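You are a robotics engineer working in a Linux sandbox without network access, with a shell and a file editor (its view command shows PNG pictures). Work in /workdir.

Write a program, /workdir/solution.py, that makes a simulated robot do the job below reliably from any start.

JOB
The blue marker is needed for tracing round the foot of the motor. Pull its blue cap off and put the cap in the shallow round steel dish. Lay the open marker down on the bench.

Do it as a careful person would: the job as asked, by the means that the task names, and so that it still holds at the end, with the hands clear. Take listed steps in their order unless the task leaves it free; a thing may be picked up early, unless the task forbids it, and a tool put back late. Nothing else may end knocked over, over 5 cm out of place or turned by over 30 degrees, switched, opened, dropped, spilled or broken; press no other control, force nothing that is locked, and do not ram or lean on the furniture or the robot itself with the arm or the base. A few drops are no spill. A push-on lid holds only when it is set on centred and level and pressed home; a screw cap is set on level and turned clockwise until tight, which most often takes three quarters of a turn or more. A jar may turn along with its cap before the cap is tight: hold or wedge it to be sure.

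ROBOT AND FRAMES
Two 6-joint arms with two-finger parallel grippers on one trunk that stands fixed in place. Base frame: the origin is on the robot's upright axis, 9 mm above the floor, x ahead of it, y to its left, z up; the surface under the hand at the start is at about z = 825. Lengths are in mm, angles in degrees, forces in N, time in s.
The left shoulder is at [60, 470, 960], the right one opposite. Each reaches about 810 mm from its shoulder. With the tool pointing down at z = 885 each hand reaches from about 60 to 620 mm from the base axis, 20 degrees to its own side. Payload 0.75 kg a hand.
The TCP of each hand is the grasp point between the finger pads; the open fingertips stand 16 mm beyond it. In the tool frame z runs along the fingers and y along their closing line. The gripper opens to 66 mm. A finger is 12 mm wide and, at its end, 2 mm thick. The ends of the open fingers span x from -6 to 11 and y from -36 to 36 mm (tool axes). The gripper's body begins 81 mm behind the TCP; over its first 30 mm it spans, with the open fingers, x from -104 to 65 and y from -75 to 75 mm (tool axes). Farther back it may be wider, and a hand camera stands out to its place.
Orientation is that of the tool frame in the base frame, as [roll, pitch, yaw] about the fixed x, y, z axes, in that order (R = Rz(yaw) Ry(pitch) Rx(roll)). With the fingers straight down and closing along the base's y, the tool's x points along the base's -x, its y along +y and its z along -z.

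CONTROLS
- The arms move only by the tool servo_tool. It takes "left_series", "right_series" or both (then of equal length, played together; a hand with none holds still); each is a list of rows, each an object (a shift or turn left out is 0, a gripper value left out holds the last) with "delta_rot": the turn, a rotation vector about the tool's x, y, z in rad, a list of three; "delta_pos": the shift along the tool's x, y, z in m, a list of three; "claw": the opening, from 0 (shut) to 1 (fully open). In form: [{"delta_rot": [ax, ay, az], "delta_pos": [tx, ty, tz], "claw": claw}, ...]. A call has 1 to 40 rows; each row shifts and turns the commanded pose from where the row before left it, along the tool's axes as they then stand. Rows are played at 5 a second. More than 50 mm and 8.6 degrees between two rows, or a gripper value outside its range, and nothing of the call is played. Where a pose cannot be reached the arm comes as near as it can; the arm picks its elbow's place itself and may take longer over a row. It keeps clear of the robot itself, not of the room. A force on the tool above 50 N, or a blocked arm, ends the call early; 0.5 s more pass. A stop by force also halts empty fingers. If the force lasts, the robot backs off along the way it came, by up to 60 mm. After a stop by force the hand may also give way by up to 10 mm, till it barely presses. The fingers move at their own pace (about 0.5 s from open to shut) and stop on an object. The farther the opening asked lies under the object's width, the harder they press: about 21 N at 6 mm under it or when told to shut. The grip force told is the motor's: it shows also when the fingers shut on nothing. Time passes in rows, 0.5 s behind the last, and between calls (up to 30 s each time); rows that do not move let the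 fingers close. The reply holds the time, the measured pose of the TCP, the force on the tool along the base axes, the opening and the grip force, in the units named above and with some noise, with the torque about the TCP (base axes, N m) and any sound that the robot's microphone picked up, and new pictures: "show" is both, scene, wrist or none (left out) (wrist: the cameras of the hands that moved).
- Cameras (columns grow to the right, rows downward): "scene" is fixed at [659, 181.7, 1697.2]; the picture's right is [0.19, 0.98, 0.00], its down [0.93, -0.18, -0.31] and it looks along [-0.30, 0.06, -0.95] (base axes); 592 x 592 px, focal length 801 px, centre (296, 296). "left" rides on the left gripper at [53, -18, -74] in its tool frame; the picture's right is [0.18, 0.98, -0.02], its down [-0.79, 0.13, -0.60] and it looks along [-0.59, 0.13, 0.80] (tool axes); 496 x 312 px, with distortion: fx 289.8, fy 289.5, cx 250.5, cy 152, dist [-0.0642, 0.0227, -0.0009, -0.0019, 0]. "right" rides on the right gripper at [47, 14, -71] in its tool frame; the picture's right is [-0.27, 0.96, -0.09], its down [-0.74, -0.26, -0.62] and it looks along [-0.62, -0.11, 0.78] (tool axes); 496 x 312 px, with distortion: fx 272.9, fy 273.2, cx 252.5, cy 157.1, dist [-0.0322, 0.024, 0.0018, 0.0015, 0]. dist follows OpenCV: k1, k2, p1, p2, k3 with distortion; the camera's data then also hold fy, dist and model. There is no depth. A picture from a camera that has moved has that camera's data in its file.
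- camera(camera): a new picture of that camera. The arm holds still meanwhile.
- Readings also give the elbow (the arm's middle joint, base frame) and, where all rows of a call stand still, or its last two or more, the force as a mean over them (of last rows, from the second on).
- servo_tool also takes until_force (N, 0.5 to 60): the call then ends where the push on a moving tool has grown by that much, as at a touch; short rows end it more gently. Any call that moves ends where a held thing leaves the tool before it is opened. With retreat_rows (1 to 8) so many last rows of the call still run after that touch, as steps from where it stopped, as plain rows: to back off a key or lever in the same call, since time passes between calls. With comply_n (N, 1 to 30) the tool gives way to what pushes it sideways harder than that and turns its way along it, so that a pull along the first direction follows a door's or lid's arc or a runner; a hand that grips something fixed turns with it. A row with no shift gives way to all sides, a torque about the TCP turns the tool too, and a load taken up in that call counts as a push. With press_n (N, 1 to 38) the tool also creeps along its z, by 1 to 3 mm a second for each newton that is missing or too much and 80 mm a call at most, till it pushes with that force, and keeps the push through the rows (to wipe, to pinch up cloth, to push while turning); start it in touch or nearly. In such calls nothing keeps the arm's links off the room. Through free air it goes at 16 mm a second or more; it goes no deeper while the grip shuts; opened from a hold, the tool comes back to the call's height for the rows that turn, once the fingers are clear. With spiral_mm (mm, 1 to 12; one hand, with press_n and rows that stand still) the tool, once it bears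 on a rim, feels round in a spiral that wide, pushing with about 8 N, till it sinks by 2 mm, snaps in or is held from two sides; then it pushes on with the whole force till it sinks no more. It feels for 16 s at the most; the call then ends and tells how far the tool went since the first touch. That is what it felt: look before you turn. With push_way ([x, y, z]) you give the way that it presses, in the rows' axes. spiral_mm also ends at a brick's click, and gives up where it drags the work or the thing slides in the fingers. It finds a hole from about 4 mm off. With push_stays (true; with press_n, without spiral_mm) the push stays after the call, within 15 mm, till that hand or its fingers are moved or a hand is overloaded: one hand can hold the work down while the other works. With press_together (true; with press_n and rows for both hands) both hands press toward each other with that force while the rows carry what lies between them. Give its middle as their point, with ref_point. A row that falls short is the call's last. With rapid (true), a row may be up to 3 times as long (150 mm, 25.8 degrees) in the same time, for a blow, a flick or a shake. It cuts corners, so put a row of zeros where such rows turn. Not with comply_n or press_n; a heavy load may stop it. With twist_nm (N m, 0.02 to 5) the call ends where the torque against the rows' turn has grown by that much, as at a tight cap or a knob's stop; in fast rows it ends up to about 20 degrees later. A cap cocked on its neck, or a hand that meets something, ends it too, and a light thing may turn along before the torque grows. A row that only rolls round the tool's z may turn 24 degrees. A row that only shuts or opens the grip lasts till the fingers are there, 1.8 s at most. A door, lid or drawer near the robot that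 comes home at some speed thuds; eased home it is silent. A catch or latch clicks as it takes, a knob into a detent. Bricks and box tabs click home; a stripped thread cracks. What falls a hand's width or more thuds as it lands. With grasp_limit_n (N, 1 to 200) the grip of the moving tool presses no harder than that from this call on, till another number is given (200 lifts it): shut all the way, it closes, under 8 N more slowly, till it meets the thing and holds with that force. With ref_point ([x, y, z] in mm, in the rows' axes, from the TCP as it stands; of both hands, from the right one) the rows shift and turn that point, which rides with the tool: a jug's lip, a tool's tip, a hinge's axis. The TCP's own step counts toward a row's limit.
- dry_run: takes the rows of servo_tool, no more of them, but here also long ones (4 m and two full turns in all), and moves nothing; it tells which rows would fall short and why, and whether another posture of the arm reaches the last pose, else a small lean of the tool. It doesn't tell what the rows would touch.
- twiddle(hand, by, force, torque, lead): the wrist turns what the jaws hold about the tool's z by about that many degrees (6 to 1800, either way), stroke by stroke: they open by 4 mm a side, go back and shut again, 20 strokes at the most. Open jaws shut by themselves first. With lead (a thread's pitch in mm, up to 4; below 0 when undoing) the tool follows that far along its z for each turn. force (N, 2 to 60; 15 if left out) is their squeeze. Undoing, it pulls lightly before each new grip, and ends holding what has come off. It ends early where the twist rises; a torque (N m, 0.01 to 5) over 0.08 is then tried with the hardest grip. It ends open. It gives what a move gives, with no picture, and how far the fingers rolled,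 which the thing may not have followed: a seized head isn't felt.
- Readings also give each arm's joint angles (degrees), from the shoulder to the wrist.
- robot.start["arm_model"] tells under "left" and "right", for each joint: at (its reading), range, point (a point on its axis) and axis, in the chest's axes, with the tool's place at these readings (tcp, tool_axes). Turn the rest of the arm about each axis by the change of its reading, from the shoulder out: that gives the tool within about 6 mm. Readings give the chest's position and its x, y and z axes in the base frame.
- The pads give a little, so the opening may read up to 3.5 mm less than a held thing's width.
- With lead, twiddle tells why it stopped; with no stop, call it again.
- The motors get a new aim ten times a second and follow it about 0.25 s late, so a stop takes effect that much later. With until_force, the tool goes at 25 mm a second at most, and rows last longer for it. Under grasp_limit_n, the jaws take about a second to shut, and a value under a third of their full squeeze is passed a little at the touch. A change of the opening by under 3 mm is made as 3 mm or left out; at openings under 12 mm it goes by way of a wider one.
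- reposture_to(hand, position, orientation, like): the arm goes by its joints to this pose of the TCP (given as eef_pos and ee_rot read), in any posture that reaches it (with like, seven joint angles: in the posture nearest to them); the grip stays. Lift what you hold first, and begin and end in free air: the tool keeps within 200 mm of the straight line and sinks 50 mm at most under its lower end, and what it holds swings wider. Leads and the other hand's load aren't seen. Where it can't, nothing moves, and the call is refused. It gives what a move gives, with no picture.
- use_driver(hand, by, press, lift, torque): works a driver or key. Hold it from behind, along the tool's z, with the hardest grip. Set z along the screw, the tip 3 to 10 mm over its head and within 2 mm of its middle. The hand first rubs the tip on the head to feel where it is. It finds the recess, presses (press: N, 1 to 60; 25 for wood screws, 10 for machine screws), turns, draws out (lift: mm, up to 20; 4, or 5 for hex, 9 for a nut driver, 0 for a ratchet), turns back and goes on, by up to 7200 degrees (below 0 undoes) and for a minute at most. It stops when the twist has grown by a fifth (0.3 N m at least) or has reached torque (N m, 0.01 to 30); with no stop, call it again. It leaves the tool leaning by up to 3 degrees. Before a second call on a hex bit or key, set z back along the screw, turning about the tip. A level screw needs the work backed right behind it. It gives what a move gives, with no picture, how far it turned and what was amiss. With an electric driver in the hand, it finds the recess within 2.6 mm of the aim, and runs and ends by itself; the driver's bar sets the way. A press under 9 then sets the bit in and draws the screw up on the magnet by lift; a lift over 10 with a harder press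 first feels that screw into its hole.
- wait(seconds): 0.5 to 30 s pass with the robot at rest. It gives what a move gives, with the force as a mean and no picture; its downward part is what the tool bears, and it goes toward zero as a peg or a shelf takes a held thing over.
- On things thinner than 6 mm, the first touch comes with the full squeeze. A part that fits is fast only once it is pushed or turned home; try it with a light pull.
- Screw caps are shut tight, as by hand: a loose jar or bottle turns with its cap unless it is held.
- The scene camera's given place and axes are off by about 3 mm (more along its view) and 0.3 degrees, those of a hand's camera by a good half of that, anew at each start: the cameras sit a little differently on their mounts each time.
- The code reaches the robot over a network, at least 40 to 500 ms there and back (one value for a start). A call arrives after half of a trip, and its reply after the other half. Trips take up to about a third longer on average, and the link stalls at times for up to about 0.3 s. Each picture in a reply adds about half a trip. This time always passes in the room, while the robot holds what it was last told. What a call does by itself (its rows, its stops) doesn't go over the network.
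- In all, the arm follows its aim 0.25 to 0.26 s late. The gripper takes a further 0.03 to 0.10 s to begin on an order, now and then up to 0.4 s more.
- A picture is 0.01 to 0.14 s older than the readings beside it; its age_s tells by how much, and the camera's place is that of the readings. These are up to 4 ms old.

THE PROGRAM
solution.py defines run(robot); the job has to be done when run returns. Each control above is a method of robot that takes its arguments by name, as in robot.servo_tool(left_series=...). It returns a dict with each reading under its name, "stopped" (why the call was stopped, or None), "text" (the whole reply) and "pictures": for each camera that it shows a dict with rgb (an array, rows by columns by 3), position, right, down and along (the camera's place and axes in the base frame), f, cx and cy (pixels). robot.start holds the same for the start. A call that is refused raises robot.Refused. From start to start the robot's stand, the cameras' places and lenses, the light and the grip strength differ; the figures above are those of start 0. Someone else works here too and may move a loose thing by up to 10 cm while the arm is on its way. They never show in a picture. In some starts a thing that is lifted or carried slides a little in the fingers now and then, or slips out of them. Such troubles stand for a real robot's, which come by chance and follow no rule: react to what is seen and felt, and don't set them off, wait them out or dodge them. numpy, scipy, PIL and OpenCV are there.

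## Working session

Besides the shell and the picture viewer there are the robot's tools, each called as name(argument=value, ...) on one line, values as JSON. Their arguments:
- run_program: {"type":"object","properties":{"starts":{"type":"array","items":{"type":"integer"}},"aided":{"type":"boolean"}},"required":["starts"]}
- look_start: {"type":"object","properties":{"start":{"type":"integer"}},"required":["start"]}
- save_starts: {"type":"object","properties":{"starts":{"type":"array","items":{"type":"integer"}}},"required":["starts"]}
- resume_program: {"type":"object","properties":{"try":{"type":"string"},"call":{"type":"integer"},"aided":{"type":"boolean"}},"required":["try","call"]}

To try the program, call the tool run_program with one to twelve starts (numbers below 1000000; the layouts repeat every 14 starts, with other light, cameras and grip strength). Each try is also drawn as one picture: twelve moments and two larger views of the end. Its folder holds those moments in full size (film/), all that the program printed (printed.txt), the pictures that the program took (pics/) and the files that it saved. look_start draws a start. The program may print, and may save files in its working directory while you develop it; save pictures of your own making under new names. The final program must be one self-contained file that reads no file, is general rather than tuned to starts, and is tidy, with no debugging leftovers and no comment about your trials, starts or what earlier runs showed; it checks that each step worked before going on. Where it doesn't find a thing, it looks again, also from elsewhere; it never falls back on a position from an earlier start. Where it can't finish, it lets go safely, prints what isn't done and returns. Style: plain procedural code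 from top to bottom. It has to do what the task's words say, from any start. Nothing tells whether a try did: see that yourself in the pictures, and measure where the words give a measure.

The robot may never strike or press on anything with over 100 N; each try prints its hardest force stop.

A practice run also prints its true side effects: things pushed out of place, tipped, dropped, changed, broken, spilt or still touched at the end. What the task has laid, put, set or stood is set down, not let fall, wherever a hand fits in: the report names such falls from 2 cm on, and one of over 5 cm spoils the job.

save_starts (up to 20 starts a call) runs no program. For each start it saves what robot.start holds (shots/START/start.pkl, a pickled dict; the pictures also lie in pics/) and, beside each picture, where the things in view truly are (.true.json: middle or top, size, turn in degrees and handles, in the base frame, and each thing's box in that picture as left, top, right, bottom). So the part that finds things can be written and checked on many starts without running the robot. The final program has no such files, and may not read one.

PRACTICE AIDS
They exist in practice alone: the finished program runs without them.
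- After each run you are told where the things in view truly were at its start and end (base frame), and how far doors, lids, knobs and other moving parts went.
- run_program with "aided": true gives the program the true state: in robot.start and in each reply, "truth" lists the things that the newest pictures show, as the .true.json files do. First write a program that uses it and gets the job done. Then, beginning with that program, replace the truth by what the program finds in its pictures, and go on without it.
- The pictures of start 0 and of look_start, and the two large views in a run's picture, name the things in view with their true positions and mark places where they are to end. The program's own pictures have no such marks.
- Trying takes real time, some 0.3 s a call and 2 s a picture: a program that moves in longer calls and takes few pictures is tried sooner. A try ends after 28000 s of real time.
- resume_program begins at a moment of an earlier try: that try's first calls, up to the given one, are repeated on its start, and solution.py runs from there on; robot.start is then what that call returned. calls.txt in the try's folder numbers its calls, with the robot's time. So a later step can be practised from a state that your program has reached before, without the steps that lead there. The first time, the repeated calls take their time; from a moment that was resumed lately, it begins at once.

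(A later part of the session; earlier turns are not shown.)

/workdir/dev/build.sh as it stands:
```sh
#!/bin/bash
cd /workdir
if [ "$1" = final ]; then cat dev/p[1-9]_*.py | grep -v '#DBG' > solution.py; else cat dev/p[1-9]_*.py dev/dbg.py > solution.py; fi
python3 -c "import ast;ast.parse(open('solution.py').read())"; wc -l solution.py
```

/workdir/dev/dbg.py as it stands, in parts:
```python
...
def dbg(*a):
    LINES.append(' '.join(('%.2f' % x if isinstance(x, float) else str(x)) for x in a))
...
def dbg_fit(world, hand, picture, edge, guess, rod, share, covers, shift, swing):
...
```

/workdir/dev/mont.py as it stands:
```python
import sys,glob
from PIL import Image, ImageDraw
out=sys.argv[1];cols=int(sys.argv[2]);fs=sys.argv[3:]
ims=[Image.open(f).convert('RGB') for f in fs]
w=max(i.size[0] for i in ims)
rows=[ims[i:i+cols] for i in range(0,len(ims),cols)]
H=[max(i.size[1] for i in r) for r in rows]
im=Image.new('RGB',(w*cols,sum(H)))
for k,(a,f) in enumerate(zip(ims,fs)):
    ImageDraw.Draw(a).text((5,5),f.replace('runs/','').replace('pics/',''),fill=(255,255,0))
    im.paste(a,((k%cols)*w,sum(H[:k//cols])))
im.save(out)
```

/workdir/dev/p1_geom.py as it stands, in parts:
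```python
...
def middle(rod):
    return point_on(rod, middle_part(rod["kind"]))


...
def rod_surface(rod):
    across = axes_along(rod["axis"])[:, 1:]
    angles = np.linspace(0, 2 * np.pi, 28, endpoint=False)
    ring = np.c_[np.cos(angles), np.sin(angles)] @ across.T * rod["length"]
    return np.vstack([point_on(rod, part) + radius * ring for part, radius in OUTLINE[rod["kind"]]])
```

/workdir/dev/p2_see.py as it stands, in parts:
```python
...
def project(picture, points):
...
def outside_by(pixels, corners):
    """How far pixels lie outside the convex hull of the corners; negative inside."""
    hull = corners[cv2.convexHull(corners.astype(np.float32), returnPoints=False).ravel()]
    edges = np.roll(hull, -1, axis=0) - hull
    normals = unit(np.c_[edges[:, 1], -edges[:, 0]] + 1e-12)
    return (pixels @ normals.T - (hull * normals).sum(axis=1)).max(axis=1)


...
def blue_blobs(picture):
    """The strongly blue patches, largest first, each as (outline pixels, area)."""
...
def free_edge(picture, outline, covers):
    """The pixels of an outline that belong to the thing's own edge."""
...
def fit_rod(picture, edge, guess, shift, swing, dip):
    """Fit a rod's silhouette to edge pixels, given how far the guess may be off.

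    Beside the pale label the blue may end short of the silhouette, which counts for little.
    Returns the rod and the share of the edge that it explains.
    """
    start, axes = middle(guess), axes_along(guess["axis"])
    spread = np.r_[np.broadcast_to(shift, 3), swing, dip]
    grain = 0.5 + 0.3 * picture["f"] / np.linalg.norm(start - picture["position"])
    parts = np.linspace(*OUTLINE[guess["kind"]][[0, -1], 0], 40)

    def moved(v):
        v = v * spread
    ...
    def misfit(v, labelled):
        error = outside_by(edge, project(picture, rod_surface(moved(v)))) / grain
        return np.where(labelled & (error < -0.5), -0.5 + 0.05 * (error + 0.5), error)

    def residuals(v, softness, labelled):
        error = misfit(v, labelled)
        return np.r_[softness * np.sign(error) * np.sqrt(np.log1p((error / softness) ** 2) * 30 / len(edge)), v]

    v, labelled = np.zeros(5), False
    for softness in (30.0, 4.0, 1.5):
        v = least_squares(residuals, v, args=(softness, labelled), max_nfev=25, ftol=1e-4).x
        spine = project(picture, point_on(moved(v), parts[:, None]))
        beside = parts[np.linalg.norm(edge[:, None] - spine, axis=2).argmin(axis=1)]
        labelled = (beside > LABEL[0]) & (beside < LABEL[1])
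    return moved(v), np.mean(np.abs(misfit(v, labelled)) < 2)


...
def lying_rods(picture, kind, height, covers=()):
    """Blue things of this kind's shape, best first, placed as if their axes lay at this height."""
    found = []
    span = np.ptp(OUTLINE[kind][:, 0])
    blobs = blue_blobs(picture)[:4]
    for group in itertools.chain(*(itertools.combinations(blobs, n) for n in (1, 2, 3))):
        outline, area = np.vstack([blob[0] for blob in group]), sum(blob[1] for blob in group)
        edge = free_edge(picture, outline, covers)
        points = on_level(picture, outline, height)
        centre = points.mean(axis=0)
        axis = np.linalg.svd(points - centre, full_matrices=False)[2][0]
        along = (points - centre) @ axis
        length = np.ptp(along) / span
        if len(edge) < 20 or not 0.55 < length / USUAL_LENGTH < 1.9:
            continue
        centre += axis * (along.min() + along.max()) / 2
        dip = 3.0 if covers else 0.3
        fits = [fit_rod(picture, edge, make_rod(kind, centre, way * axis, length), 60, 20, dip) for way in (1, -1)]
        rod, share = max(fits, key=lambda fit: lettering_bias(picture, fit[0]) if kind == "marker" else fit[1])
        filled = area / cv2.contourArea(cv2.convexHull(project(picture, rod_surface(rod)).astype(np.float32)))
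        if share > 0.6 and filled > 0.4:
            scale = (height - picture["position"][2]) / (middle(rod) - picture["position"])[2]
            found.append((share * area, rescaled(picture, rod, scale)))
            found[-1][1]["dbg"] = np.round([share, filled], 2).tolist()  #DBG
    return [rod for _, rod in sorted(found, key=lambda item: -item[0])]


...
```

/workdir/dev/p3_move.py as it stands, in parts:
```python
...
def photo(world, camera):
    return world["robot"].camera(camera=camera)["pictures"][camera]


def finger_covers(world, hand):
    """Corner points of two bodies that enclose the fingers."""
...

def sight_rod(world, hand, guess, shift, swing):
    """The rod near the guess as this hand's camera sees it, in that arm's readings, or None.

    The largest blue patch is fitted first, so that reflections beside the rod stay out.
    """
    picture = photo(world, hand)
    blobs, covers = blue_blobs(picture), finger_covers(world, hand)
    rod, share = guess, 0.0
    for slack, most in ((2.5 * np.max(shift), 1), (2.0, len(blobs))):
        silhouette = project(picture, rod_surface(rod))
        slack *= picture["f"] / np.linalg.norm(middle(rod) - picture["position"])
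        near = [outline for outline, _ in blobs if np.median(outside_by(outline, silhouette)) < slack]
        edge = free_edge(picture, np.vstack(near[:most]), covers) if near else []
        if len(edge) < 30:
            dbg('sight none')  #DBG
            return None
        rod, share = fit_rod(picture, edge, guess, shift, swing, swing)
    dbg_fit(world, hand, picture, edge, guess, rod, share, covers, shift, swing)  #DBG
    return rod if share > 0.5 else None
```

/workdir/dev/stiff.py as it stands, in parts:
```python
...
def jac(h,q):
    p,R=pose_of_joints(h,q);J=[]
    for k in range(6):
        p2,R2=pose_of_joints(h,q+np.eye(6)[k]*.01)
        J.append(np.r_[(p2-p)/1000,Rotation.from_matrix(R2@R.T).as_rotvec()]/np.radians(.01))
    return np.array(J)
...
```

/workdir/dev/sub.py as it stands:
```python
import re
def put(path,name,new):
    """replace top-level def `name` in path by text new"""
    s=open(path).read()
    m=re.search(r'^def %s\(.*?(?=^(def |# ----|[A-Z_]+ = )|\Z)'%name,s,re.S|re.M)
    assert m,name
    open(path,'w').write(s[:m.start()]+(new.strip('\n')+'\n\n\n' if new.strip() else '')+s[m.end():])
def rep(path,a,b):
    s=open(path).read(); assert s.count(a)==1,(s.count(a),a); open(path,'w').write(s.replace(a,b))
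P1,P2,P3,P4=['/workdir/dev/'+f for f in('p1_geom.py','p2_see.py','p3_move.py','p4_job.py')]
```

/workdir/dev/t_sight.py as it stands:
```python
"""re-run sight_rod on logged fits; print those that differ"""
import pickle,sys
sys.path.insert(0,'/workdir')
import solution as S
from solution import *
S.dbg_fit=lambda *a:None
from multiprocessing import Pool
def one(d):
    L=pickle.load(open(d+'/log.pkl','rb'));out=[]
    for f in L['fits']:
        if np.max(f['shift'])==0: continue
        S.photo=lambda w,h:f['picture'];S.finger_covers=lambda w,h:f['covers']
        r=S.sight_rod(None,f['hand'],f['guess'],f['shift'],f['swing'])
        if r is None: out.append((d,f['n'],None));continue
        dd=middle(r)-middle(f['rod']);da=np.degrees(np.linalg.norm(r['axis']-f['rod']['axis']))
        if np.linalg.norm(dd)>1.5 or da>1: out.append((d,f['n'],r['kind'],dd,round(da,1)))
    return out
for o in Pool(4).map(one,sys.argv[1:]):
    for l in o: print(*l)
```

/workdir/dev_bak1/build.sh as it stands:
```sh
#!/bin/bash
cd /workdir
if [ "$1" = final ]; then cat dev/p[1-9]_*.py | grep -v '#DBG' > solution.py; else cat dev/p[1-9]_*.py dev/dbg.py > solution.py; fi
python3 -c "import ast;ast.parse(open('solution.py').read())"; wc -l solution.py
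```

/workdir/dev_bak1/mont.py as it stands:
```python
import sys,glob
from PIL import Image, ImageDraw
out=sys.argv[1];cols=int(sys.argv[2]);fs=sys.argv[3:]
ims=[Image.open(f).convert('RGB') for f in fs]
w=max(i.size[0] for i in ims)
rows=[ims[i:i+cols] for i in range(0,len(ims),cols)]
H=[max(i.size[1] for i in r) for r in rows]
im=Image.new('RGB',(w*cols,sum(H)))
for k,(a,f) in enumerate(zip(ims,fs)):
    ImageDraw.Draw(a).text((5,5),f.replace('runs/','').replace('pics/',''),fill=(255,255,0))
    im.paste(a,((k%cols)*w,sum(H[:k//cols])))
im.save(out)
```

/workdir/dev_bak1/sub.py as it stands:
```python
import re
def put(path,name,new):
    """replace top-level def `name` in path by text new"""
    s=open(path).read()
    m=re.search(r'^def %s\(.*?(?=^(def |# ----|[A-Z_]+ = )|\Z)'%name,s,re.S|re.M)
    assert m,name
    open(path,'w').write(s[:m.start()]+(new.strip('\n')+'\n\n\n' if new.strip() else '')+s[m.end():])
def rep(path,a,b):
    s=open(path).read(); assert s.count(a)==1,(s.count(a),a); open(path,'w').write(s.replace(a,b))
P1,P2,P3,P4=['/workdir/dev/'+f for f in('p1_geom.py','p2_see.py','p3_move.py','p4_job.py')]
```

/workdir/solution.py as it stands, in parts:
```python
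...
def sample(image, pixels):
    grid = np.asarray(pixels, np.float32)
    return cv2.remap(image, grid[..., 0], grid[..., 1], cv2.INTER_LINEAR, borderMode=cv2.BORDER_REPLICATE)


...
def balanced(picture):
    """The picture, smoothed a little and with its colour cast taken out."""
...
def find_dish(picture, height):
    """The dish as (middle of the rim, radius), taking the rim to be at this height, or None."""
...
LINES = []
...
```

```bash
cd /workdir/dev && python3 - <<'E'
from sub import *
put(P3,'sight_rod','''
def sight_rod(world, hand, guess, shift, swing):
    """The rod near the guess as this hand's camera sees it, in that arm's readings, or None.

    Small blue patches beside the largest may be parts of the rod or its reflections: both are tried.
    """
    picture = photo(world, hand)
    blobs, covers = blue_blobs(picture), finger_covers(world, hand)
    rod, share = guess, 0.0
    for slack, fewest in ((2.5 * np.max(shift), 1), (2.0, len(blobs))):
        silhouette = project(picture, rod_surface(rod))
        slack *= picture["f"] / np.linalg.norm(middle(rod) - picture["position"])
        near = [outline for outline, _ in blobs if np.median(outside_by(outline, silhouette)) < slack]
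        edges = [free_edge(picture, np.vstack(near[:n]), covers) for n in {min(fewest, len(near)), len(near)} if n]
        fits = [fit_rod(picture, edge, guess, shift, swing, swing) for edge in edges if len(edge) >= 30]
        if not fits:
            dbg('sight none')  #DBG
            return None
        rod, share, _ = min(fits, key=lambda fit: fit[2])
    dbg_fit(world, hand, picture, edges[0], guess, rod, share, covers, shift, swing)  #DBG
    return rod if share > 0.5 else None
''')
rep(P2,'''        v = least_squares(residuals, v, args=(softness, labelled), max_nfev=25, ftol=1e-4).x
''','''        fit = least_squares(residuals, v, args=(softness, labelled), max_nfev=25, ftol=1e-4)
        v = fit.x
''')
rep(P2,"np.mean(np.abs(misfit(v, labelled)) < 2)\n","np.mean(np.abs(misfit(v, labelled)) < 2), fit.cost\n")
rep(P2,"Returns the rod and the share of the edge that it explains.","Returns the rod, the share of the edge that it explains, and the fit's cost.")
rep(P2,"        rod, share = max(fits","        rod, share, _ = max(fits")
E
cd .. && bash dev/build.sh && python3 dev/t_sight.py runs/01[12]_start*
```

```text
948 solution.py
runs/012_start12 9 marker [ -4.5 -10.8 -27.7] 13.8
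runs/012_start9 30 marker [10.5  2.4 -2.3] 3.4
```

```bash
cd /workdir && grep -A7 'fit#30' runs/012_start9/dbg.txt | cut -c1-170; ls runs/012_start*/pics/*scene.png | tr '\n' ' ' | sed 's/runs.012_//g; s/pics.//g'; python3 dev/mont.py view/a.png 2 runs/012_start9/fit030.png runs/012_start9/fit032.png
```

```text
  fit#30 r marker [ 493.5    4.  1019.9] moved [-2.1  4.1 -4.9] head -9.4 dip -3.5 share 1.00 tool [-32.   -1.1  99.9] [-99.  -9.  12.]
  truth rker [ 478    2 1021] 104/88  cap [ 532   -3 1022] 104/88 dish [ 539 -397  928] -101/0
#31 t49 r [ 542.3  -36.8 1031. ] err [-0.7 -0.  -1.4] lag [-0.  -0.2 -0.2  0.9 -0.2 -0.9] F [-18 -11  -2] op 50.00 
  fit#32 r marker [ 493.4    3.9 1028.3] moved [-0.1 -0.2  8.4] head -8.6 dip -3.3 share 0.98 tool [58.5  8.9 21.6] [-98.   1.  18.]
  truth rker [ 478    2 1021] 104/88  cap [ 532   -3 1022] 104/88
#33 t51 r [ 546.1   -9.  1027.4] err [-0.  -0.4 -1.9] lag [ 0.2 -0.2 -0.3  0.6 -0.2 -0.8] F [-18 -14  -1] op 50.00 
  fit#34 r marker [ 493.6    1.9 1026.6] moved [ 0.2 -2.  -1.7] head -8.2 dip -3.6 share 0.95 tool [53.4 -0.9 -5.5] [-98.   1.  18.]
  truth rker [ 478    2 1021] 104/88  cap [ 532   -3 1022] 105/88
start10/000_scene.png start10/002_scene.png start10/049_scene.png start10/053_scene.png start10/065_scene.png start11/000_scene.png start11/002_scene.png start11/051_scene.png start11/055_scene.png start11/068_scene.png start12/000_scene.png start12/002_scene.png start12/051_scene.png start12/055_scene.png start12/068_scene.png start13/000_scene.png start13/002_scene.png start13/026_scene.png start13/073_scene.png start13/077_scene.png start13/089_scene.png start5/000_scene.png start5/002_scene.png start5/049_scene.png start5/053_scene.png start5/065_scene.png start9/000_scene.png start9/002_scene.png start9/050_scene.png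 start9/054_scene.png start9/065_scene.png 
```

View /workdir/view/a.png

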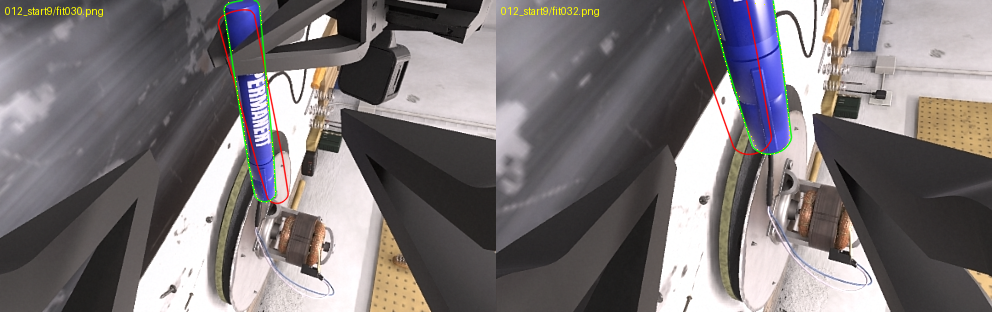

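```bash
cd /workdir && cat > /tmp/t.py <<'E'
import pickle,sys
sys.path.insert(0,'/workdir')
import solution as S
from solution import *
S.dbg_fit=lambda *a:None
from multiprocessing import Pool
real=S.fit_rod
def one(d):
    L=pickle.load(open(d+'/log.pkl','rb'));out=[]
    for f in L['fits']:
        if np.max(f['shift'])==0: continue
        C=[]
        def spy(p,e,*a):
            r=real(p,e,*a);C.append(r[2]);return r
        S.fit_rod=spy
        S.photo=lambda w,h:f['picture'];S.finger_covers=lambda w,h:f['covers']
        r=S.sight_rod(None,f['hand'],f['guess'],f['shift'],f['swing'])
        if len(C)==3: out.append((round(C[1]-C[0],1),d[5:],f['n'],np.round(C,1)))
    return out
o=sorted(sum(Pool(2).map(one,sys.argv[1:]),[]),key=lambda l:-l[0])
for l in o[:8]: print(*l)
print(len(o))
E
python3 /tmp/t.py runs/01[12]_start*
cat > /tmp/t2.py <<'E'
import pickle,sys
sys.path.insert(0,'/workdir')
import solution as S
from solution import *
for d in sys.argv[1:]:
    L=pickle.load(open(d+'/log.pkl','rb'))
    lev=middle(L['fits'][1]['rod'])[2]
    S.LINES.clear()
    for n,r in enumerate(L['replies']):
        if 'scene' in r.get('pictures',{}): find_dish(r['pictures']['scene'],lev+52)
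    print(d[5:],' |'.join(' '.join(l.split()[1:]) for l in S.LINES))
E
python3 /tmp/t2.py runs/012_*
```

```text
30.7 012_start12 9 [ 2.4 33.2  2.4]
1.0 012_start10 60 [6.8 7.8 7.8]
0.9 012_start9 30 [3.3 4.2 3.3]
0.5 011_start1 61 [7.8 8.3 8.3]
0.5 012_start12 62 [4.9 5.4 5.4]
0.5 012_start13 11 [2.7 3.1 3.1]
0.4 011_start3 15 [5.6 6.  6. ]
0.4 011_start7 60 [6.8 7.2 7.2]
80
012_start10 [393. 13. 846.7] 67.50 0.17 |[393. 13. 846.7] 67.50 0.17 |[399. 13. 846.7] 62.50 0.10 |[395. 19. 846.7] 67.50 0.12
012_start11 [403. 197. 962.3] 82.50 0.26 |[403. 197. 962.3] 82.50 0.27 |None None 0.08 |[403. 195. 962.3] 82.50 0.24
012_start12 [427. 9. 838.7] 68.50 0.23 |[427. 9. 838.7] 68.50 0.23 |None None 0.08 |[427. 9. 838.7] 68.50 0.19
012_start13 [409. 19. 852.9] 74.50 0.25 |[409. 19. 852.9] 74.50 0.25 |[409. 19. 852.9] 73.50 0.24 |None None 0.08 |[409. 19. 852.9] 73.50 0.20
012_start5 [427. -37. 833.7] 69.50 0.18 |[427. -37. 833.7] 70.50 0.13 |None None 0.08 |[427. -37. 833.7] 69.50 0.08
012_start9 [ 531. -407. 936.8] 77.50 0.25 |[ 531. -407. 936.8] 77.50 0.25 |[ 735. -711. 936.8] 55.50 0.08 |[ 527. -399. 936.8] 77.50 0.16
```

```bash
cd /workdir && cat > /tmp/t3.py <<'E'
import pickle,sys
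sys.path.insert(0,'/workdir')
from solution import *
rows=[]
for d in sys.argv[1:]:
    L=pickle.load(open(d+'/log.pkl','rb'))
    ns=[n for n,r in enumerate(L['replies']) if 'scene' in r.get('pictures',{})][-3:]
    dish=np.array([t for t in L['replies'][1]['truth'] if 'dish' in t['name']][0]['centre'])
    row=[]
    for n in ns:
        p=L['replies'][n]['pictures']['scene'];h=list(L['replies'][n-1]['pictures'].values())[0]
        c=project(p,dish)[0]
        row+=[cv2.getRectSubPix(p['rgb'],(170,170),tuple(map(float,c))),cv2.resize(h['rgb'],(270,170),interpolation=cv2.INTER_AREA)]
    rows.append(np.hstack(row))
cv2.imwrite('view/a.png',np.vstack(rows)[...,::-1])
E
python3 /tmp/t3.py runs/012_*
```

```text
Traceback (most recent call last):
  File "/tmp/t3.py", line 8, in <module>
    dish=np.array([t for t in L['replies'][1]['truth'] if 'dish' in t['name']][0]['centre'])
                  ~~~~~~~~~~~~~~~~~~~~~~~~~~~~~~~~~~~~~~~~~~~~~~~~~~~~~~~~~~~~^^^
IndexError: list index out of range
```

View /workdir/view/a.png

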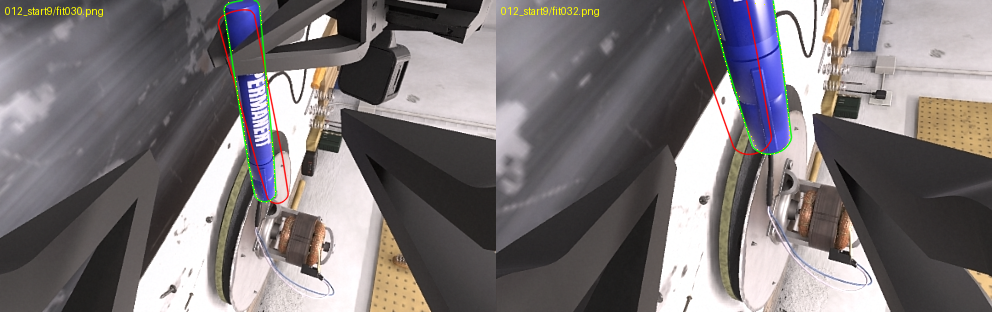

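```bash
cd /workdir && sed -i "s/\[t for t in L\['replies'\]\[1\]\['truth'\] if/[t for r in L['replies'] for t in r.get('truth') or [] if/" /tmp/t3.py && python3 /tmp/t3.py runs/012_*
```

```text
(no output)
```

View /workdir/view/a.png

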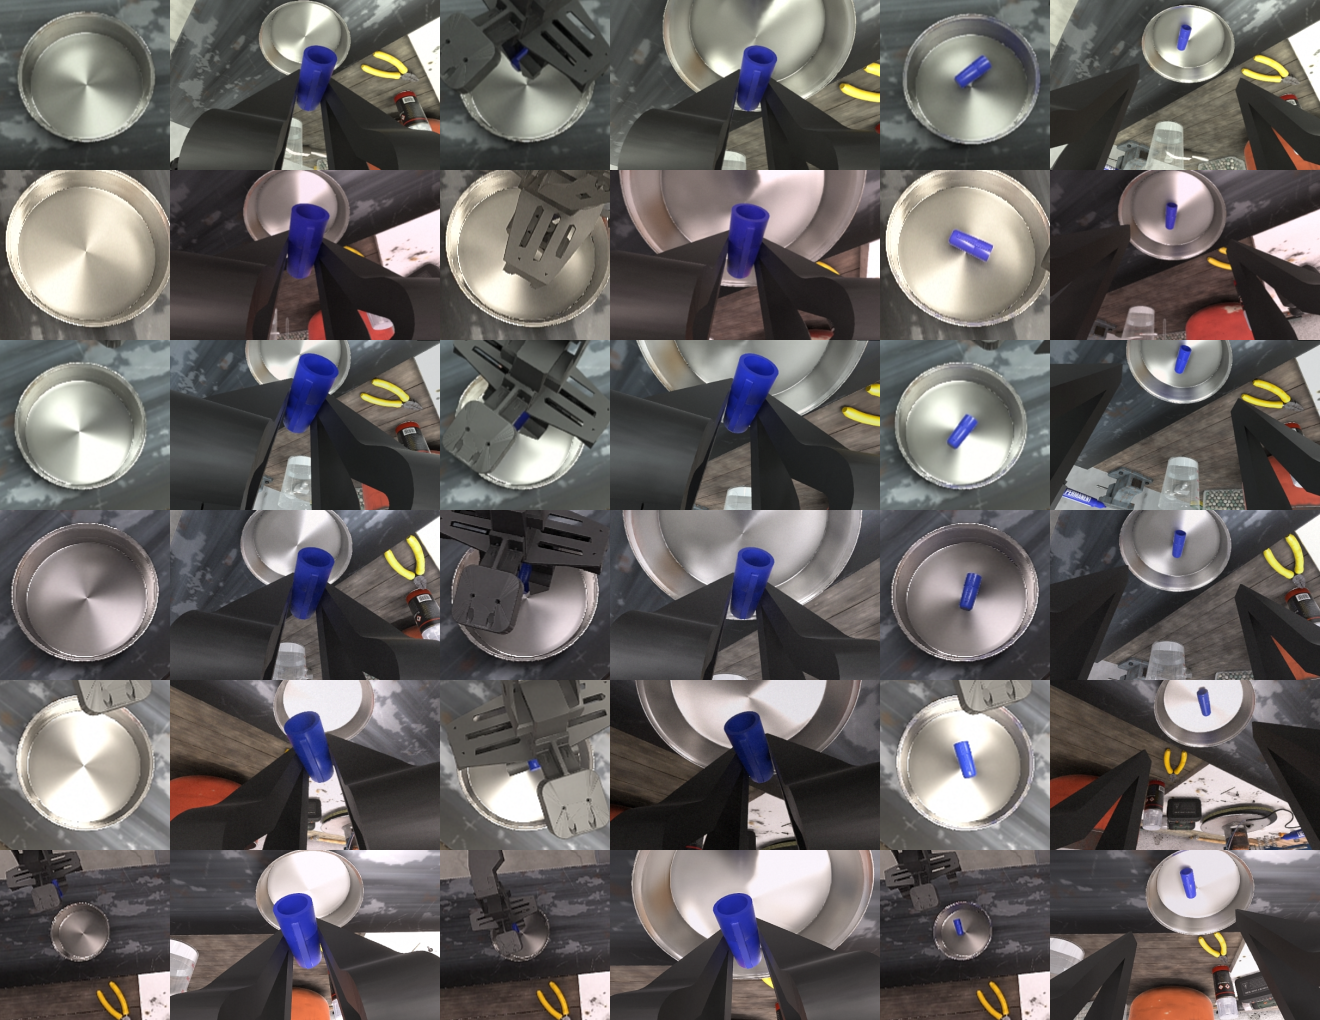

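```bash
cd /workdir && cat > dev/dishset.py <<'E'
import sys,json,pickle,os,glob
import numpy as np
out=[]
for s in sorted(map(int,os.listdir('shots'))):
    T={t['name']:t for t in json.load(open('shots/%d/pics/000_scene.true.json'%s))['things']}
    st=pickle.load(open('shots/%d/start.pkl'%s,'rb'))
    if 'steel parts dish' in T and 'blue marker' in T:
        out.append(dict(name='s%d'%s,pic=st['pictures']['scene'],dish=T['steel parts dish'],level=T['blue marker']['centre'][2],when='start'))
for d in sorted(glob.glob('runs/0[1-9]*_start*')):
    if not os.path.exists(d+'/log.pkl'): continue
    L=pickle.load(open(d+'/log.pkl','rb'))
    D=[(n,t) for n,r in enumerate(L['replies']) for t in r.get('truth') or [] if 'dish' in t['name']]
    if not D: continue
    lev=middle=L['fits'][1]['rod']['rear'][2]
    for n,r in enumerate(L['replies']):
        if 'scene' in r.get('pictures',{}):
            t=min(D,key=lambda x:abs(x[0]-n))[1]
            low=min(r['left_eef_pos'][2],r['right_eef_pos'][2])<lev+110
            out.append(dict(name=d[5:]+'#%d'%n,pic=r['pictures']['scene'],dish=t,level=lev,when='hover' if low else 'run'))
pickle.dump(out,open('/tmp/dishset.pkl','wb'));print(len(out))
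E
python3 dev/dishset.py; cat > /tmp/t4.py <<'E'
import pickle,sys,time
sys.path.insert(0,'/workdir')
from solution import *
def cands(picture,height):
    step, corner = 2.0, np.array([150.0, -800.0])
    grid = np.stack(np.meshgrid(np.arange(400), np.arange(800)), axis=-1) * step + corner
    pixels = project(picture, np.dstack([grid, np.full(grid.shape[:2], height)])).reshape(grid.shape)
    rgb=sample(balanced(picture), pixels)
    plan = np.log(rgb.min(axis=2)+15).astype(np.float32)
    dy,dx=np.gradient(cv2.GaussianBlur(plan,(0,0),0.8))
    n=np.sqrt(dx*dx+dy*dy+0.015**2);dx/=n;dy/=n
    y,x=np.mgrid[-54:55,-54:55].astype(np.float32);r=np.hypot(x,y)+1e-6
    radii=np.arange(25,52)
    sc=[]
    for R in radii:
        w=np.maximum(0,1-np.abs(r-R)/1.2);w/=w.sum()
        sc.append(-cv2.filter2D(dx,-1,w*x/r,borderType=cv2.BORDER_CONSTANT)-cv2.filter2D(dy,-1,w*y/r,borderType=cv2.BORDER_CONSTANT))
    sc=np.array(sc);best=sc.max(0);out=[]
    for _ in range(3):
        i,j=np.unravel_index(best.argmax(),best.shape);R=radii[sc[:,i,j].argmax()]
        d=np.linalg.norm(grid-grid[i,j],axis=2)/step/R
        inner,around=np.median(plan[d<.7]),np.median(plan[(d>1.05)&(d<1.3)])
        out.append((grid[i,j],R*step,best[i,j],inner-around))
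        best[d<.8]=-1
    return out
def one(e):
    t=time.time();c=cands(e['pic'],e['level']+52)
    return '%-16s %-5s'%(e['name'],e['when'])+' | '.join('%4d %4d r%+3d %.2f %+.2f'%(*(p-e['dish']['centre'][:2]),R-e['dish']['size'][0]/2,s,b) for p,R,s,b in c[:2])
from multiprocessing import Pool
cv2.setNumThreads(1)
for l in Pool(2).map(one,pickle.load(open('/tmp/dishset.pkl','rb'))): print(l)
E
time python3 /tmp/t4.py > /tmp/o.txt; awk '{print}' /tmp/o.txt | sed 's/_start//' | tr -s ' ' | paste - - 
```

```text
Traceback (most recent call last):
  File "/workdir/dev/dishset.py", line 18, in <module>
    low=min(r['left_eef_pos'][2],r['right_eef_pos'][2])<lev+110
            ~^^^^^^^^^^^^^^^^
KeyError: 'left_eef_pos'
Traceback (most recent call last):
  File "/tmp/t4.py", line 31, in <module>
    for l in Pool(2).map(one,pickle.load(open('/tmp/dishset.pkl','rb'))): print(l)
                                         ~~~~^^^^^^^^^^^^^^^^^^^^^^^^^
FileNotFoundError: [Errno 2] No such file or directory: '/tmp/dishset.pkl'

real	0m0.357s
user	0m0.500s
sys	0m0.030s
```

```bash
cd /workdir && python3 - <<'E'
s=open('dev/dishset.py').read()
s=s.replace("        if 'scene' in r.get('pictures',{}):\n","        if 'left_eef_pos' in r: last=r\n        if 'scene' in r.get('pictures',{}):\n").replace("min(r['left_eef_pos'][2],r['right_eef_pos'][2])","min(last['left_eef_pos'][2],last['right_eef_pos'][2])")
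open('dev/dishset.py','w').write(s)
E
python3 dev/dishset.py; time python3 /tmp/t4.py > /tmp/o.txt; cat /tmp/o.txt | sed 's/_start/_/' | tr -s ' ' | paste - - 
```

```text
100
s0 start 7 1 r +1 0.92 +0.64 | 301 -379 r -5 0.58 +0.19	s1 start -1 -5 r +1 0.82 +0.60 | 253 33 r-11 0.55 +0.05
s2 start 5 3 r +1 0.74 +0.51 | -155 7 r-19 0.58 +0.15	s3 start 330 -303 r-13 0.94 +0.39 | -2 1 r +1 0.92 +0.76
s4 start -2 2 r +1 0.89 +0.69 | 264 -392 r-21 0.74 +0.46	s5 start 1 0 r +1 0.89 +0.52 | -161 -70 r -6 0.59 +0.26
s6 start -5 -3 r +2 0.94 +0.48 | 223 -229 r-34 0.57 +0.07	s7 start 4 3 r +0 0.96 +0.70 | -142 -15 r-15 0.54 +0.58
s8 start 1 1 r +1 0.87 +0.53 | 213 -255 r-22 0.68 +0.44	s9 start -7 -7 r +1 0.95 +0.66 | 195 -315 r-18 0.77 +0.43
s10 start -3 2 r +1 0.87 +0.43 | -127 -90 r-16 0.57 +0.37	s11 start 309 -330 r-29 0.68 +0.55 | -3 -12 r -3 0.60 +0.62
s12 start 3 -7 r +0 0.94 +0.60 | -157 35 r-16 0.57 +0.44	s13 start 4 0 r +0 0.94 +0.60 | -72 -248 r-11 0.49 +0.10
s14 start 1 3 r +1 0.90 +0.41 | 291 -381 r -5 0.64 +0.22	s15 start 3 1 r +1 0.93 +0.47 | 177 -267 r-17 0.54 +0.19
s16 start -1 -1 r +1 0.85 +0.51 | -73 -251 r-25 0.52 +0.32	s17 start 4 -1 r +1 0.91 +0.78 | 332 -321 r-13 0.83 +0.15
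s18 start 0 -8 r-13 0.95 +0.90 | -226 -164 r-17 0.60 +0.20	s19 start -5 0 r +1 0.96 +0.58 | 173 -272 r-18 0.68 +0.47
s20 start -9 -1 r +2 0.98 +0.67 | 267 -293 r-30 0.57 -0.00	s21 start 4 -5 r +0 0.98 +0.90 | 400 219 r-17 0.59 +1.22
s22 start -3 0 r +0 0.91 +0.47 | -141 -140 r-16 0.61 +0.70	s23 start -1 -3 r +1 0.94 +0.69 | 257 871 r-22 0.64 +0.09
s24 start -3 0 r +1 0.87 +0.51 | 213 -282 r -6 0.86 +0.17	s25 start -7 8 r +0 0.94 +0.55 | -35 132 r-27 0.54 +0.36
s26 start 1 -1 r +0 0.91 +0.48 | 313 -219 r-18 0.67 +0.47	s27 start -2 -2 r +0 0.91 +0.45 | -126 -144 r-21 0.54 +0.13
s31 start -6 -3 r +3 0.95 +0.76 | 302 -315 r-13 0.88 +0.13	s32 start -4 0 r +1 0.90 +0.54 | 260 -428 r -7 0.76 +0.30
s37 start -1 3 r +1 0.98 +0.87 | 193 -291 r -8 0.72 +0.47	s45 start 10 -5 r-13 0.96 +0.82 | 340 -287 r-11 0.69 +0.24
s46 start 0 -6 r-13 0.92 +0.73 | -226 -332 r -1 0.61 -0.50	s51 start -9 1 r +1 0.97 +0.84 | 255 873 r-22 0.65 +0.08
s59 start -6 8 r +1 0.97 +0.78 | 64 -302 r-31 0.54 +0.17	s60 start 0 0 r +1 0.89 +0.59 | 260 -420 r -9 0.78 +0.21
s65 start 1 5 r +1 0.95 +0.71 | 207 -303 r-18 0.78 +0.47	s79 start -3 -9 r +1 0.99 +0.71 | 195 -303 r-18 0.75 +0.53
s93 start -7 -7 r +1 0.98 +0.79 | -221 293 r-14 0.66 +0.36	s107 start -3 -1 r +1 0.99 +0.83 | 193 -305 r-16 0.74 +0.46
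010_2#1 run 23 13 r-21 0.75 +0.57 | -153 7 r-19 0.58 +0.15	010_2#38 run 5 3 r +1 0.71 +0.44 | -155 7 r-19 0.58 +0.16
010_2#39 run 5 3 r +1 0.71 +0.44 | -153 7 r-19 0.58 +0.14	010_2#43 hover 17 -1 r-11 0.71 +0.50 | -87 93 r-11 0.53 +0.25
010_2#56 run 5 3 r +1 0.71 +0.36 | -153 -7 r-15 0.61 +0.75	010_4#1 run -2 0 r +1 0.92 +0.71 | 262 -388 r-21 0.71 +0.46
010_4#39 run -2 0 r +1 0.78 +0.52 | 262 -388 r-21 0.73 +0.50	010_4#40 run -2 0 r +1 0.78 +0.52 | 262 -388 r-21 0.73 +0.50
010_4#44 hover 262 -388 r-21 0.74 +0.50 | -228 -322 r-23 0.68 +0.63	010_4#59 run -2 1 r +1 0.73 +0.45 | 262 -387 r-21 0.73 +0.50
010_8#1 run -5 -1 r +1 0.85 +0.52 | 211 -261 r-22 0.73 +0.41	010_8#29 run -5 -1 r +1 0.84 +0.51 | 213 -261 r-22 0.74 +0.49
010_8#33 hover 213 -261 r-22 0.72 +0.49 | 15 9 r-16 0.61 +0.43	010_8#43 run -4 -1 r +1 0.87 +0.45 | 218 -259 r-22 0.72 +0.49
011_0#1 run 3 5 r +1 0.92 +0.62 | 299 -383 r -5 0.58 +0.15	011_0#40 run 3 5 r +1 0.91 +0.63 | 299 -383 r -5 0.57 +0.16
011_0#44 hover 19 7 r-15 0.69 +0.58 | 299 -383 r -5 0.57 +0.15	011_0#54 run 3 5 r +1 0.93 +0.52 | 297 -387 r -5 0.57 +0.16
011_1#1 run 1 -3 r +1 0.93 +0.64 | 159 -359 r-17 0.54 +0.08	011_1#38 run 1 -3 r +1 0.94 +0.66 | 253 33 r-11 0.61 +0.10
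011_1#42 hover 1 -3 r +1 0.72 +0.33 | 19 -99 r-15 0.66 +0.13	011_1#53 run 1 -3 r +1 0.93 +0.61 | 253 33 r-11 0.61 +0.10
011_3#1 run 332 -301 r-13 0.94 +0.38 | -6 7 r +3 0.91 +0.75	011_3#38 run 332 -301 r-13 0.94 +0.39 | -6 5 r +3 0.92 +0.79
011_3#42 hover 332 -301 r-13 0.94 +0.38 | -170 -483 r-31 0.65 +0.38	011_3#50 run 333 -299 r-13 0.94 +0.38 | -5 5 r +3 0.93 +0.78
011_5#1 run -1 0 r +1 0.89 +0.52 | -165 -74 r -6 0.56 +0.24	011_6#1 run -9 -3 r +2 0.94 +0.59 | 221 -231 r-32 0.57 +0.08
011_6#38 run -9 -3 r +2 0.94 +0.50 | 211 9 r-18 0.58 +0.11	011_6#42 hover -11 -1 r +4 0.63 -0.01 | 221 -231 r-32 0.58 +0.08
011_6#52 run -9 -3 r +2 0.87 +0.44 | 211 9 r-18 0.57 +0.11	011_7#1 run 4 1 r +0 0.96 +0.75 | -142 -323 r-13 0.59 +0.22
011_7#39 run 4 1 r +0 0.96 +0.65 | -138 -317 r-11 0.65 +1.04	011_7#43 hover 4 3 r +0 0.76 +0.48 | -146 45 r-17 0.62 +0.53
011_7#54 run 3 1 r +0 0.97 +0.50 | -143 -333 r-17 0.72 +0.96	012_10#1 run -5 2 r +1 0.88 +0.42 | -129 -104 r-12 0.55 +0.36
012_10#38 run -5 2 r +1 0.88 +0.40 | 17 -344 r -2 0.57 +1.09	012_10#42 hover 3 4 r -4 0.60 +0.34 | -131 -114 r-12 0.58 +0.45
012_10#52 run -6 1 r +1 0.85 +0.32 | 14 -351 r +0 0.57 +1.10	012_11#1 run -5 -6 r +0 0.98 +0.68 | 313 -346 r-27 0.69 +0.26
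012_11#40 run -5 -6 r +0 0.98 +0.74 | 313 -344 r-27 0.71 +0.27	012_11#44 hover -3 -4 r +0 0.70 +0.27 | 313 -344 r-27 0.70 +0.27
012_11#55 run -5 -6 r +0 0.91 +0.67 | 313 -344 r-27 0.70 +0.27	012_12#1 run 1 -5 r +0 0.89 +0.58 | -159 35 r-16 0.57 +0.42
012_12#39 run 3 -5 r +0 0.89 +0.60 | -153 31 r-14 0.56 +0.28	012_12#43 hover-157 -229 r-14 0.53 +0.22 | 3 -17 r -8 0.53 +0.16
012_12#54 run 2 -5 r +0 0.91 +0.51 | -158 -229 r-14 0.53 +0.22	012_13#1 run 0 0 r +0 0.94 +0.58 | -74 -248 r-11 0.49 +0.11
012_13#20 run 0 0 r +0 0.94 +0.59 | 244 154 r-23 0.50 +0.50	012_13#57 run 2 0 r +0 0.93 +0.58 | 210 14 r -3 0.53 +0.11
012_13#61 hover 18 0 r-13 0.58 +0.38 | 210 14 r -3 0.53 +0.11	012_13#71 run 2 0 r +0 0.94 +0.49 | 210 14 r -3 0.52 +0.11
012_5#1 run 1 0 r +1 0.89 +0.54 | -165 -74 r -6 0.56 +0.24	012_5#38 run 5 -8 r -6 0.79 +0.52 | 243 -6 r-12 0.53 +0.13
012_5#42 hover-177 126 r-18 0.53 +0.32 | -147 -102 r+23 0.51 +0.42	012_5#52 run 5 -8 r -6 0.79 +0.40 | 243 -6 r-12 0.54 +0.13
012_9#1 run -9 -9 r +1 0.96 +0.66 | 195 -319 r-18 0.77 +0.44	012_9#39 run -7 -9 r +3 0.95 +0.62 | 195 -319 r-18 0.76 +0.45
012_9#43 hover 195 -319 r-18 0.76 +0.46 | 255 865 r-22 0.64 +0.05	012_9#52 run -8 -9 r +3 0.92 +0.48 | 198 -325 r-18 0.76 +0.45
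real	0m38.805s
user	1m13.317s
sys	0m1.591s
```

```bash
cd /workdir && cat > /tmp/t5.py <<'E'
import pickle,sys,time
sys.path.insert(0,'/workdir')
from solution import *
E={e['name']:e for e in pickle.load(open('/tmp/dishset.pkl','rb'))}
ims=[]
for n in ['s3','s24','s9','010_start8#43','010_start4#59','010_start2#1']:
    e=E[n];c=np.array(e['dish']['centre'][:2])
    grid = np.stack(np.meshgrid(np.arange(300), np.arange(400),indexing='ij'), axis=-1) * 2 + c-[150,500]
    px=project(e['pic'],np.dstack([grid,np.full(grid.shape[:2],e['level']+52)])).reshape(grid.shape)
    ims.append(sample(balanced(e['pic']),px).clip(0,255).astype(np.uint8))
cv2.imwrite('view/a.png',np.vstack([np.hstack(ims[:3]),np.hstack(ims[3:])])[...,::-1])
E
python3 /tmp/t5.py
```

```text
(no output)
```

View /workdir/view/a.png

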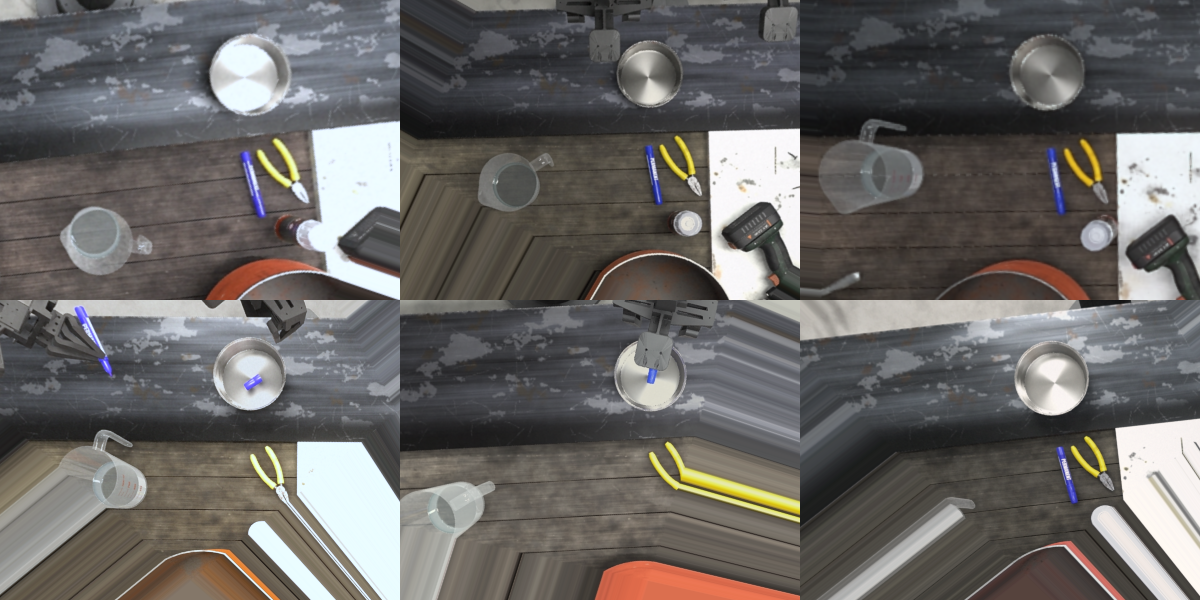

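```bash
cd /workdir && cat > /tmp/t6.py <<'E'
import pickle,sys,time
sys.path.insert(0,'/workdir')
from solution import *
src=open('/tmp/t4.py').read().split('def one')[0].replace('range(3)','range(6)')
exec(src)
def feats(picture,c,R,height):
    rgb=balanced(picture)
    a=np.linspace(0,2*np.pi,48,endpoint=False);sp=np.c_[np.cos(a),np.sin(a),0*a]
    def rings(fr,h):
        pts=np.r_[c,h]+fr[:,None,None]*R*sp
        return np.log(sample(rgb,project(picture,pts).reshape(len(fr),48,2))+15)
    fl=rings(np.linspace(.25,.6,8),height-30).min(axis=2);ar=rings(np.linspace(1.08,1.3,4),height)
    fan=np.median(fl,axis=0)
    return np.median(fl)-np.median(ar[...,0]), np.median(np.abs(fl-fan)), np.median(np.abs(np.diff(fl,axis=0))), fan.std()
def one(e):
    out=[]
    for p,R,s,b in cands(e['pic'],e['level']+52):
        out.append((e['name'],e['when'],np.linalg.norm(p-e['dish']['centre'][:2]),R-e['dish']['size'][0]/2,s,b,*feats(e['pic'],p,R,e['level']+52)))
    return out
from multiprocessing import Pool
cv2.setNumThreads(1)
pickle.dump(sum(Pool(2).map(one,pickle.load(open('/tmp/dishset.pkl','rb'))),[]),open('/tmp/f.pkl','wb'))
E
python3 /tmp/t6.py; python3 - <<'E'
import pickle,numpy as np
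F=pickle.load(open('/tmp/f.pkl','rb'))
sc=lambda f:(f[4]-.4)*np.clip(f[6],0,.5)
P=sorted([f for f in F if f[2]<30 and f[1]!='hover'],key=sc);N=sorted([f for f in F if f[2]>60],key=lambda f:-sc(f))
for G in (P[:10],N[:12]):
    for f in G: print('%-16s %-5s'%f[:2],'%4d %3d'%f[2:4],' '.join('%.3f'%x for x in f[4:]),' -> %.3f'%sc(f))
    print()
E
```

```text
s11              start   12  -3 0.601 0.621 0.634 0.011 0.010 0.208  -> 0.100
010_start2#56    run      5   1 0.709 0.361 0.442 0.017 0.011 0.236  -> 0.137
012_start5#52    run      9  -6 0.794 0.403 0.385 0.017 0.011 0.216  -> 0.152
012_start10#52   run      6   1 0.852 0.320 0.338 0.024 0.021 0.307  -> 0.153
010_start2#39    run      5   1 0.711 0.445 0.557 0.005 0.005 0.228  -> 0.155
010_start2#38    run      5   1 0.711 0.441 0.556 0.005 0.005 0.229  -> 0.156
010_start4#59    run      2   1 0.730 0.452 0.497 0.009 0.008 0.193  -> 0.164
s2               start    5   1 0.745 0.508 0.611 0.005 0.006 0.216  -> 0.172
010_start2#1     run     26 -21 0.749 0.573 0.613 0.023 0.015 0.161  -> 0.175
010_start4#39    run      2   1 0.775 0.521 0.536 0.005 0.005 0.188  -> 0.188

s24              start  434 -16 0.759 0.614 0.621 0.002 0.003 0.011  -> 0.179
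s79              start  360 -18 0.749 0.526 0.488 0.015 0.012 0.133  -> 0.170
011_start7#54    run    362 -17 0.716 0.960 0.938 0.007 0.005 0.089  -> 0.158
s65              start  366 -18 0.780 0.467 0.410 0.014 0.011 0.025  -> 0.156
011_start3#38    run    448 -13 0.942 0.387 0.286 0.016 0.013 0.022  -> 0.155
011_start3#50    run    447 -13 0.944 0.385 0.283 0.015 0.014 0.021  -> 0.154
s3               start  448 -13 0.939 0.386 0.284 0.016 0.014 0.021  -> 0.153
011_start3#42    hover  448 -13 0.943 0.383 0.280 0.016 0.015 0.021  -> 0.152
011_start3#1     run    448 -13 0.942 0.380 0.273 0.016 0.015 0.020  -> 0.148
010_start4#39    run    394 -23 0.682 0.644 0.565 0.008 0.006 0.205  -> 0.141
010_start4#59    run    394 -23 0.680 0.653 0.633 0.008 0.006 0.204  -> 0.140
010_start4#44    hover  394 -23 0.677 0.631 0.568 0.009 0.006 0.202  -> 0.139
```

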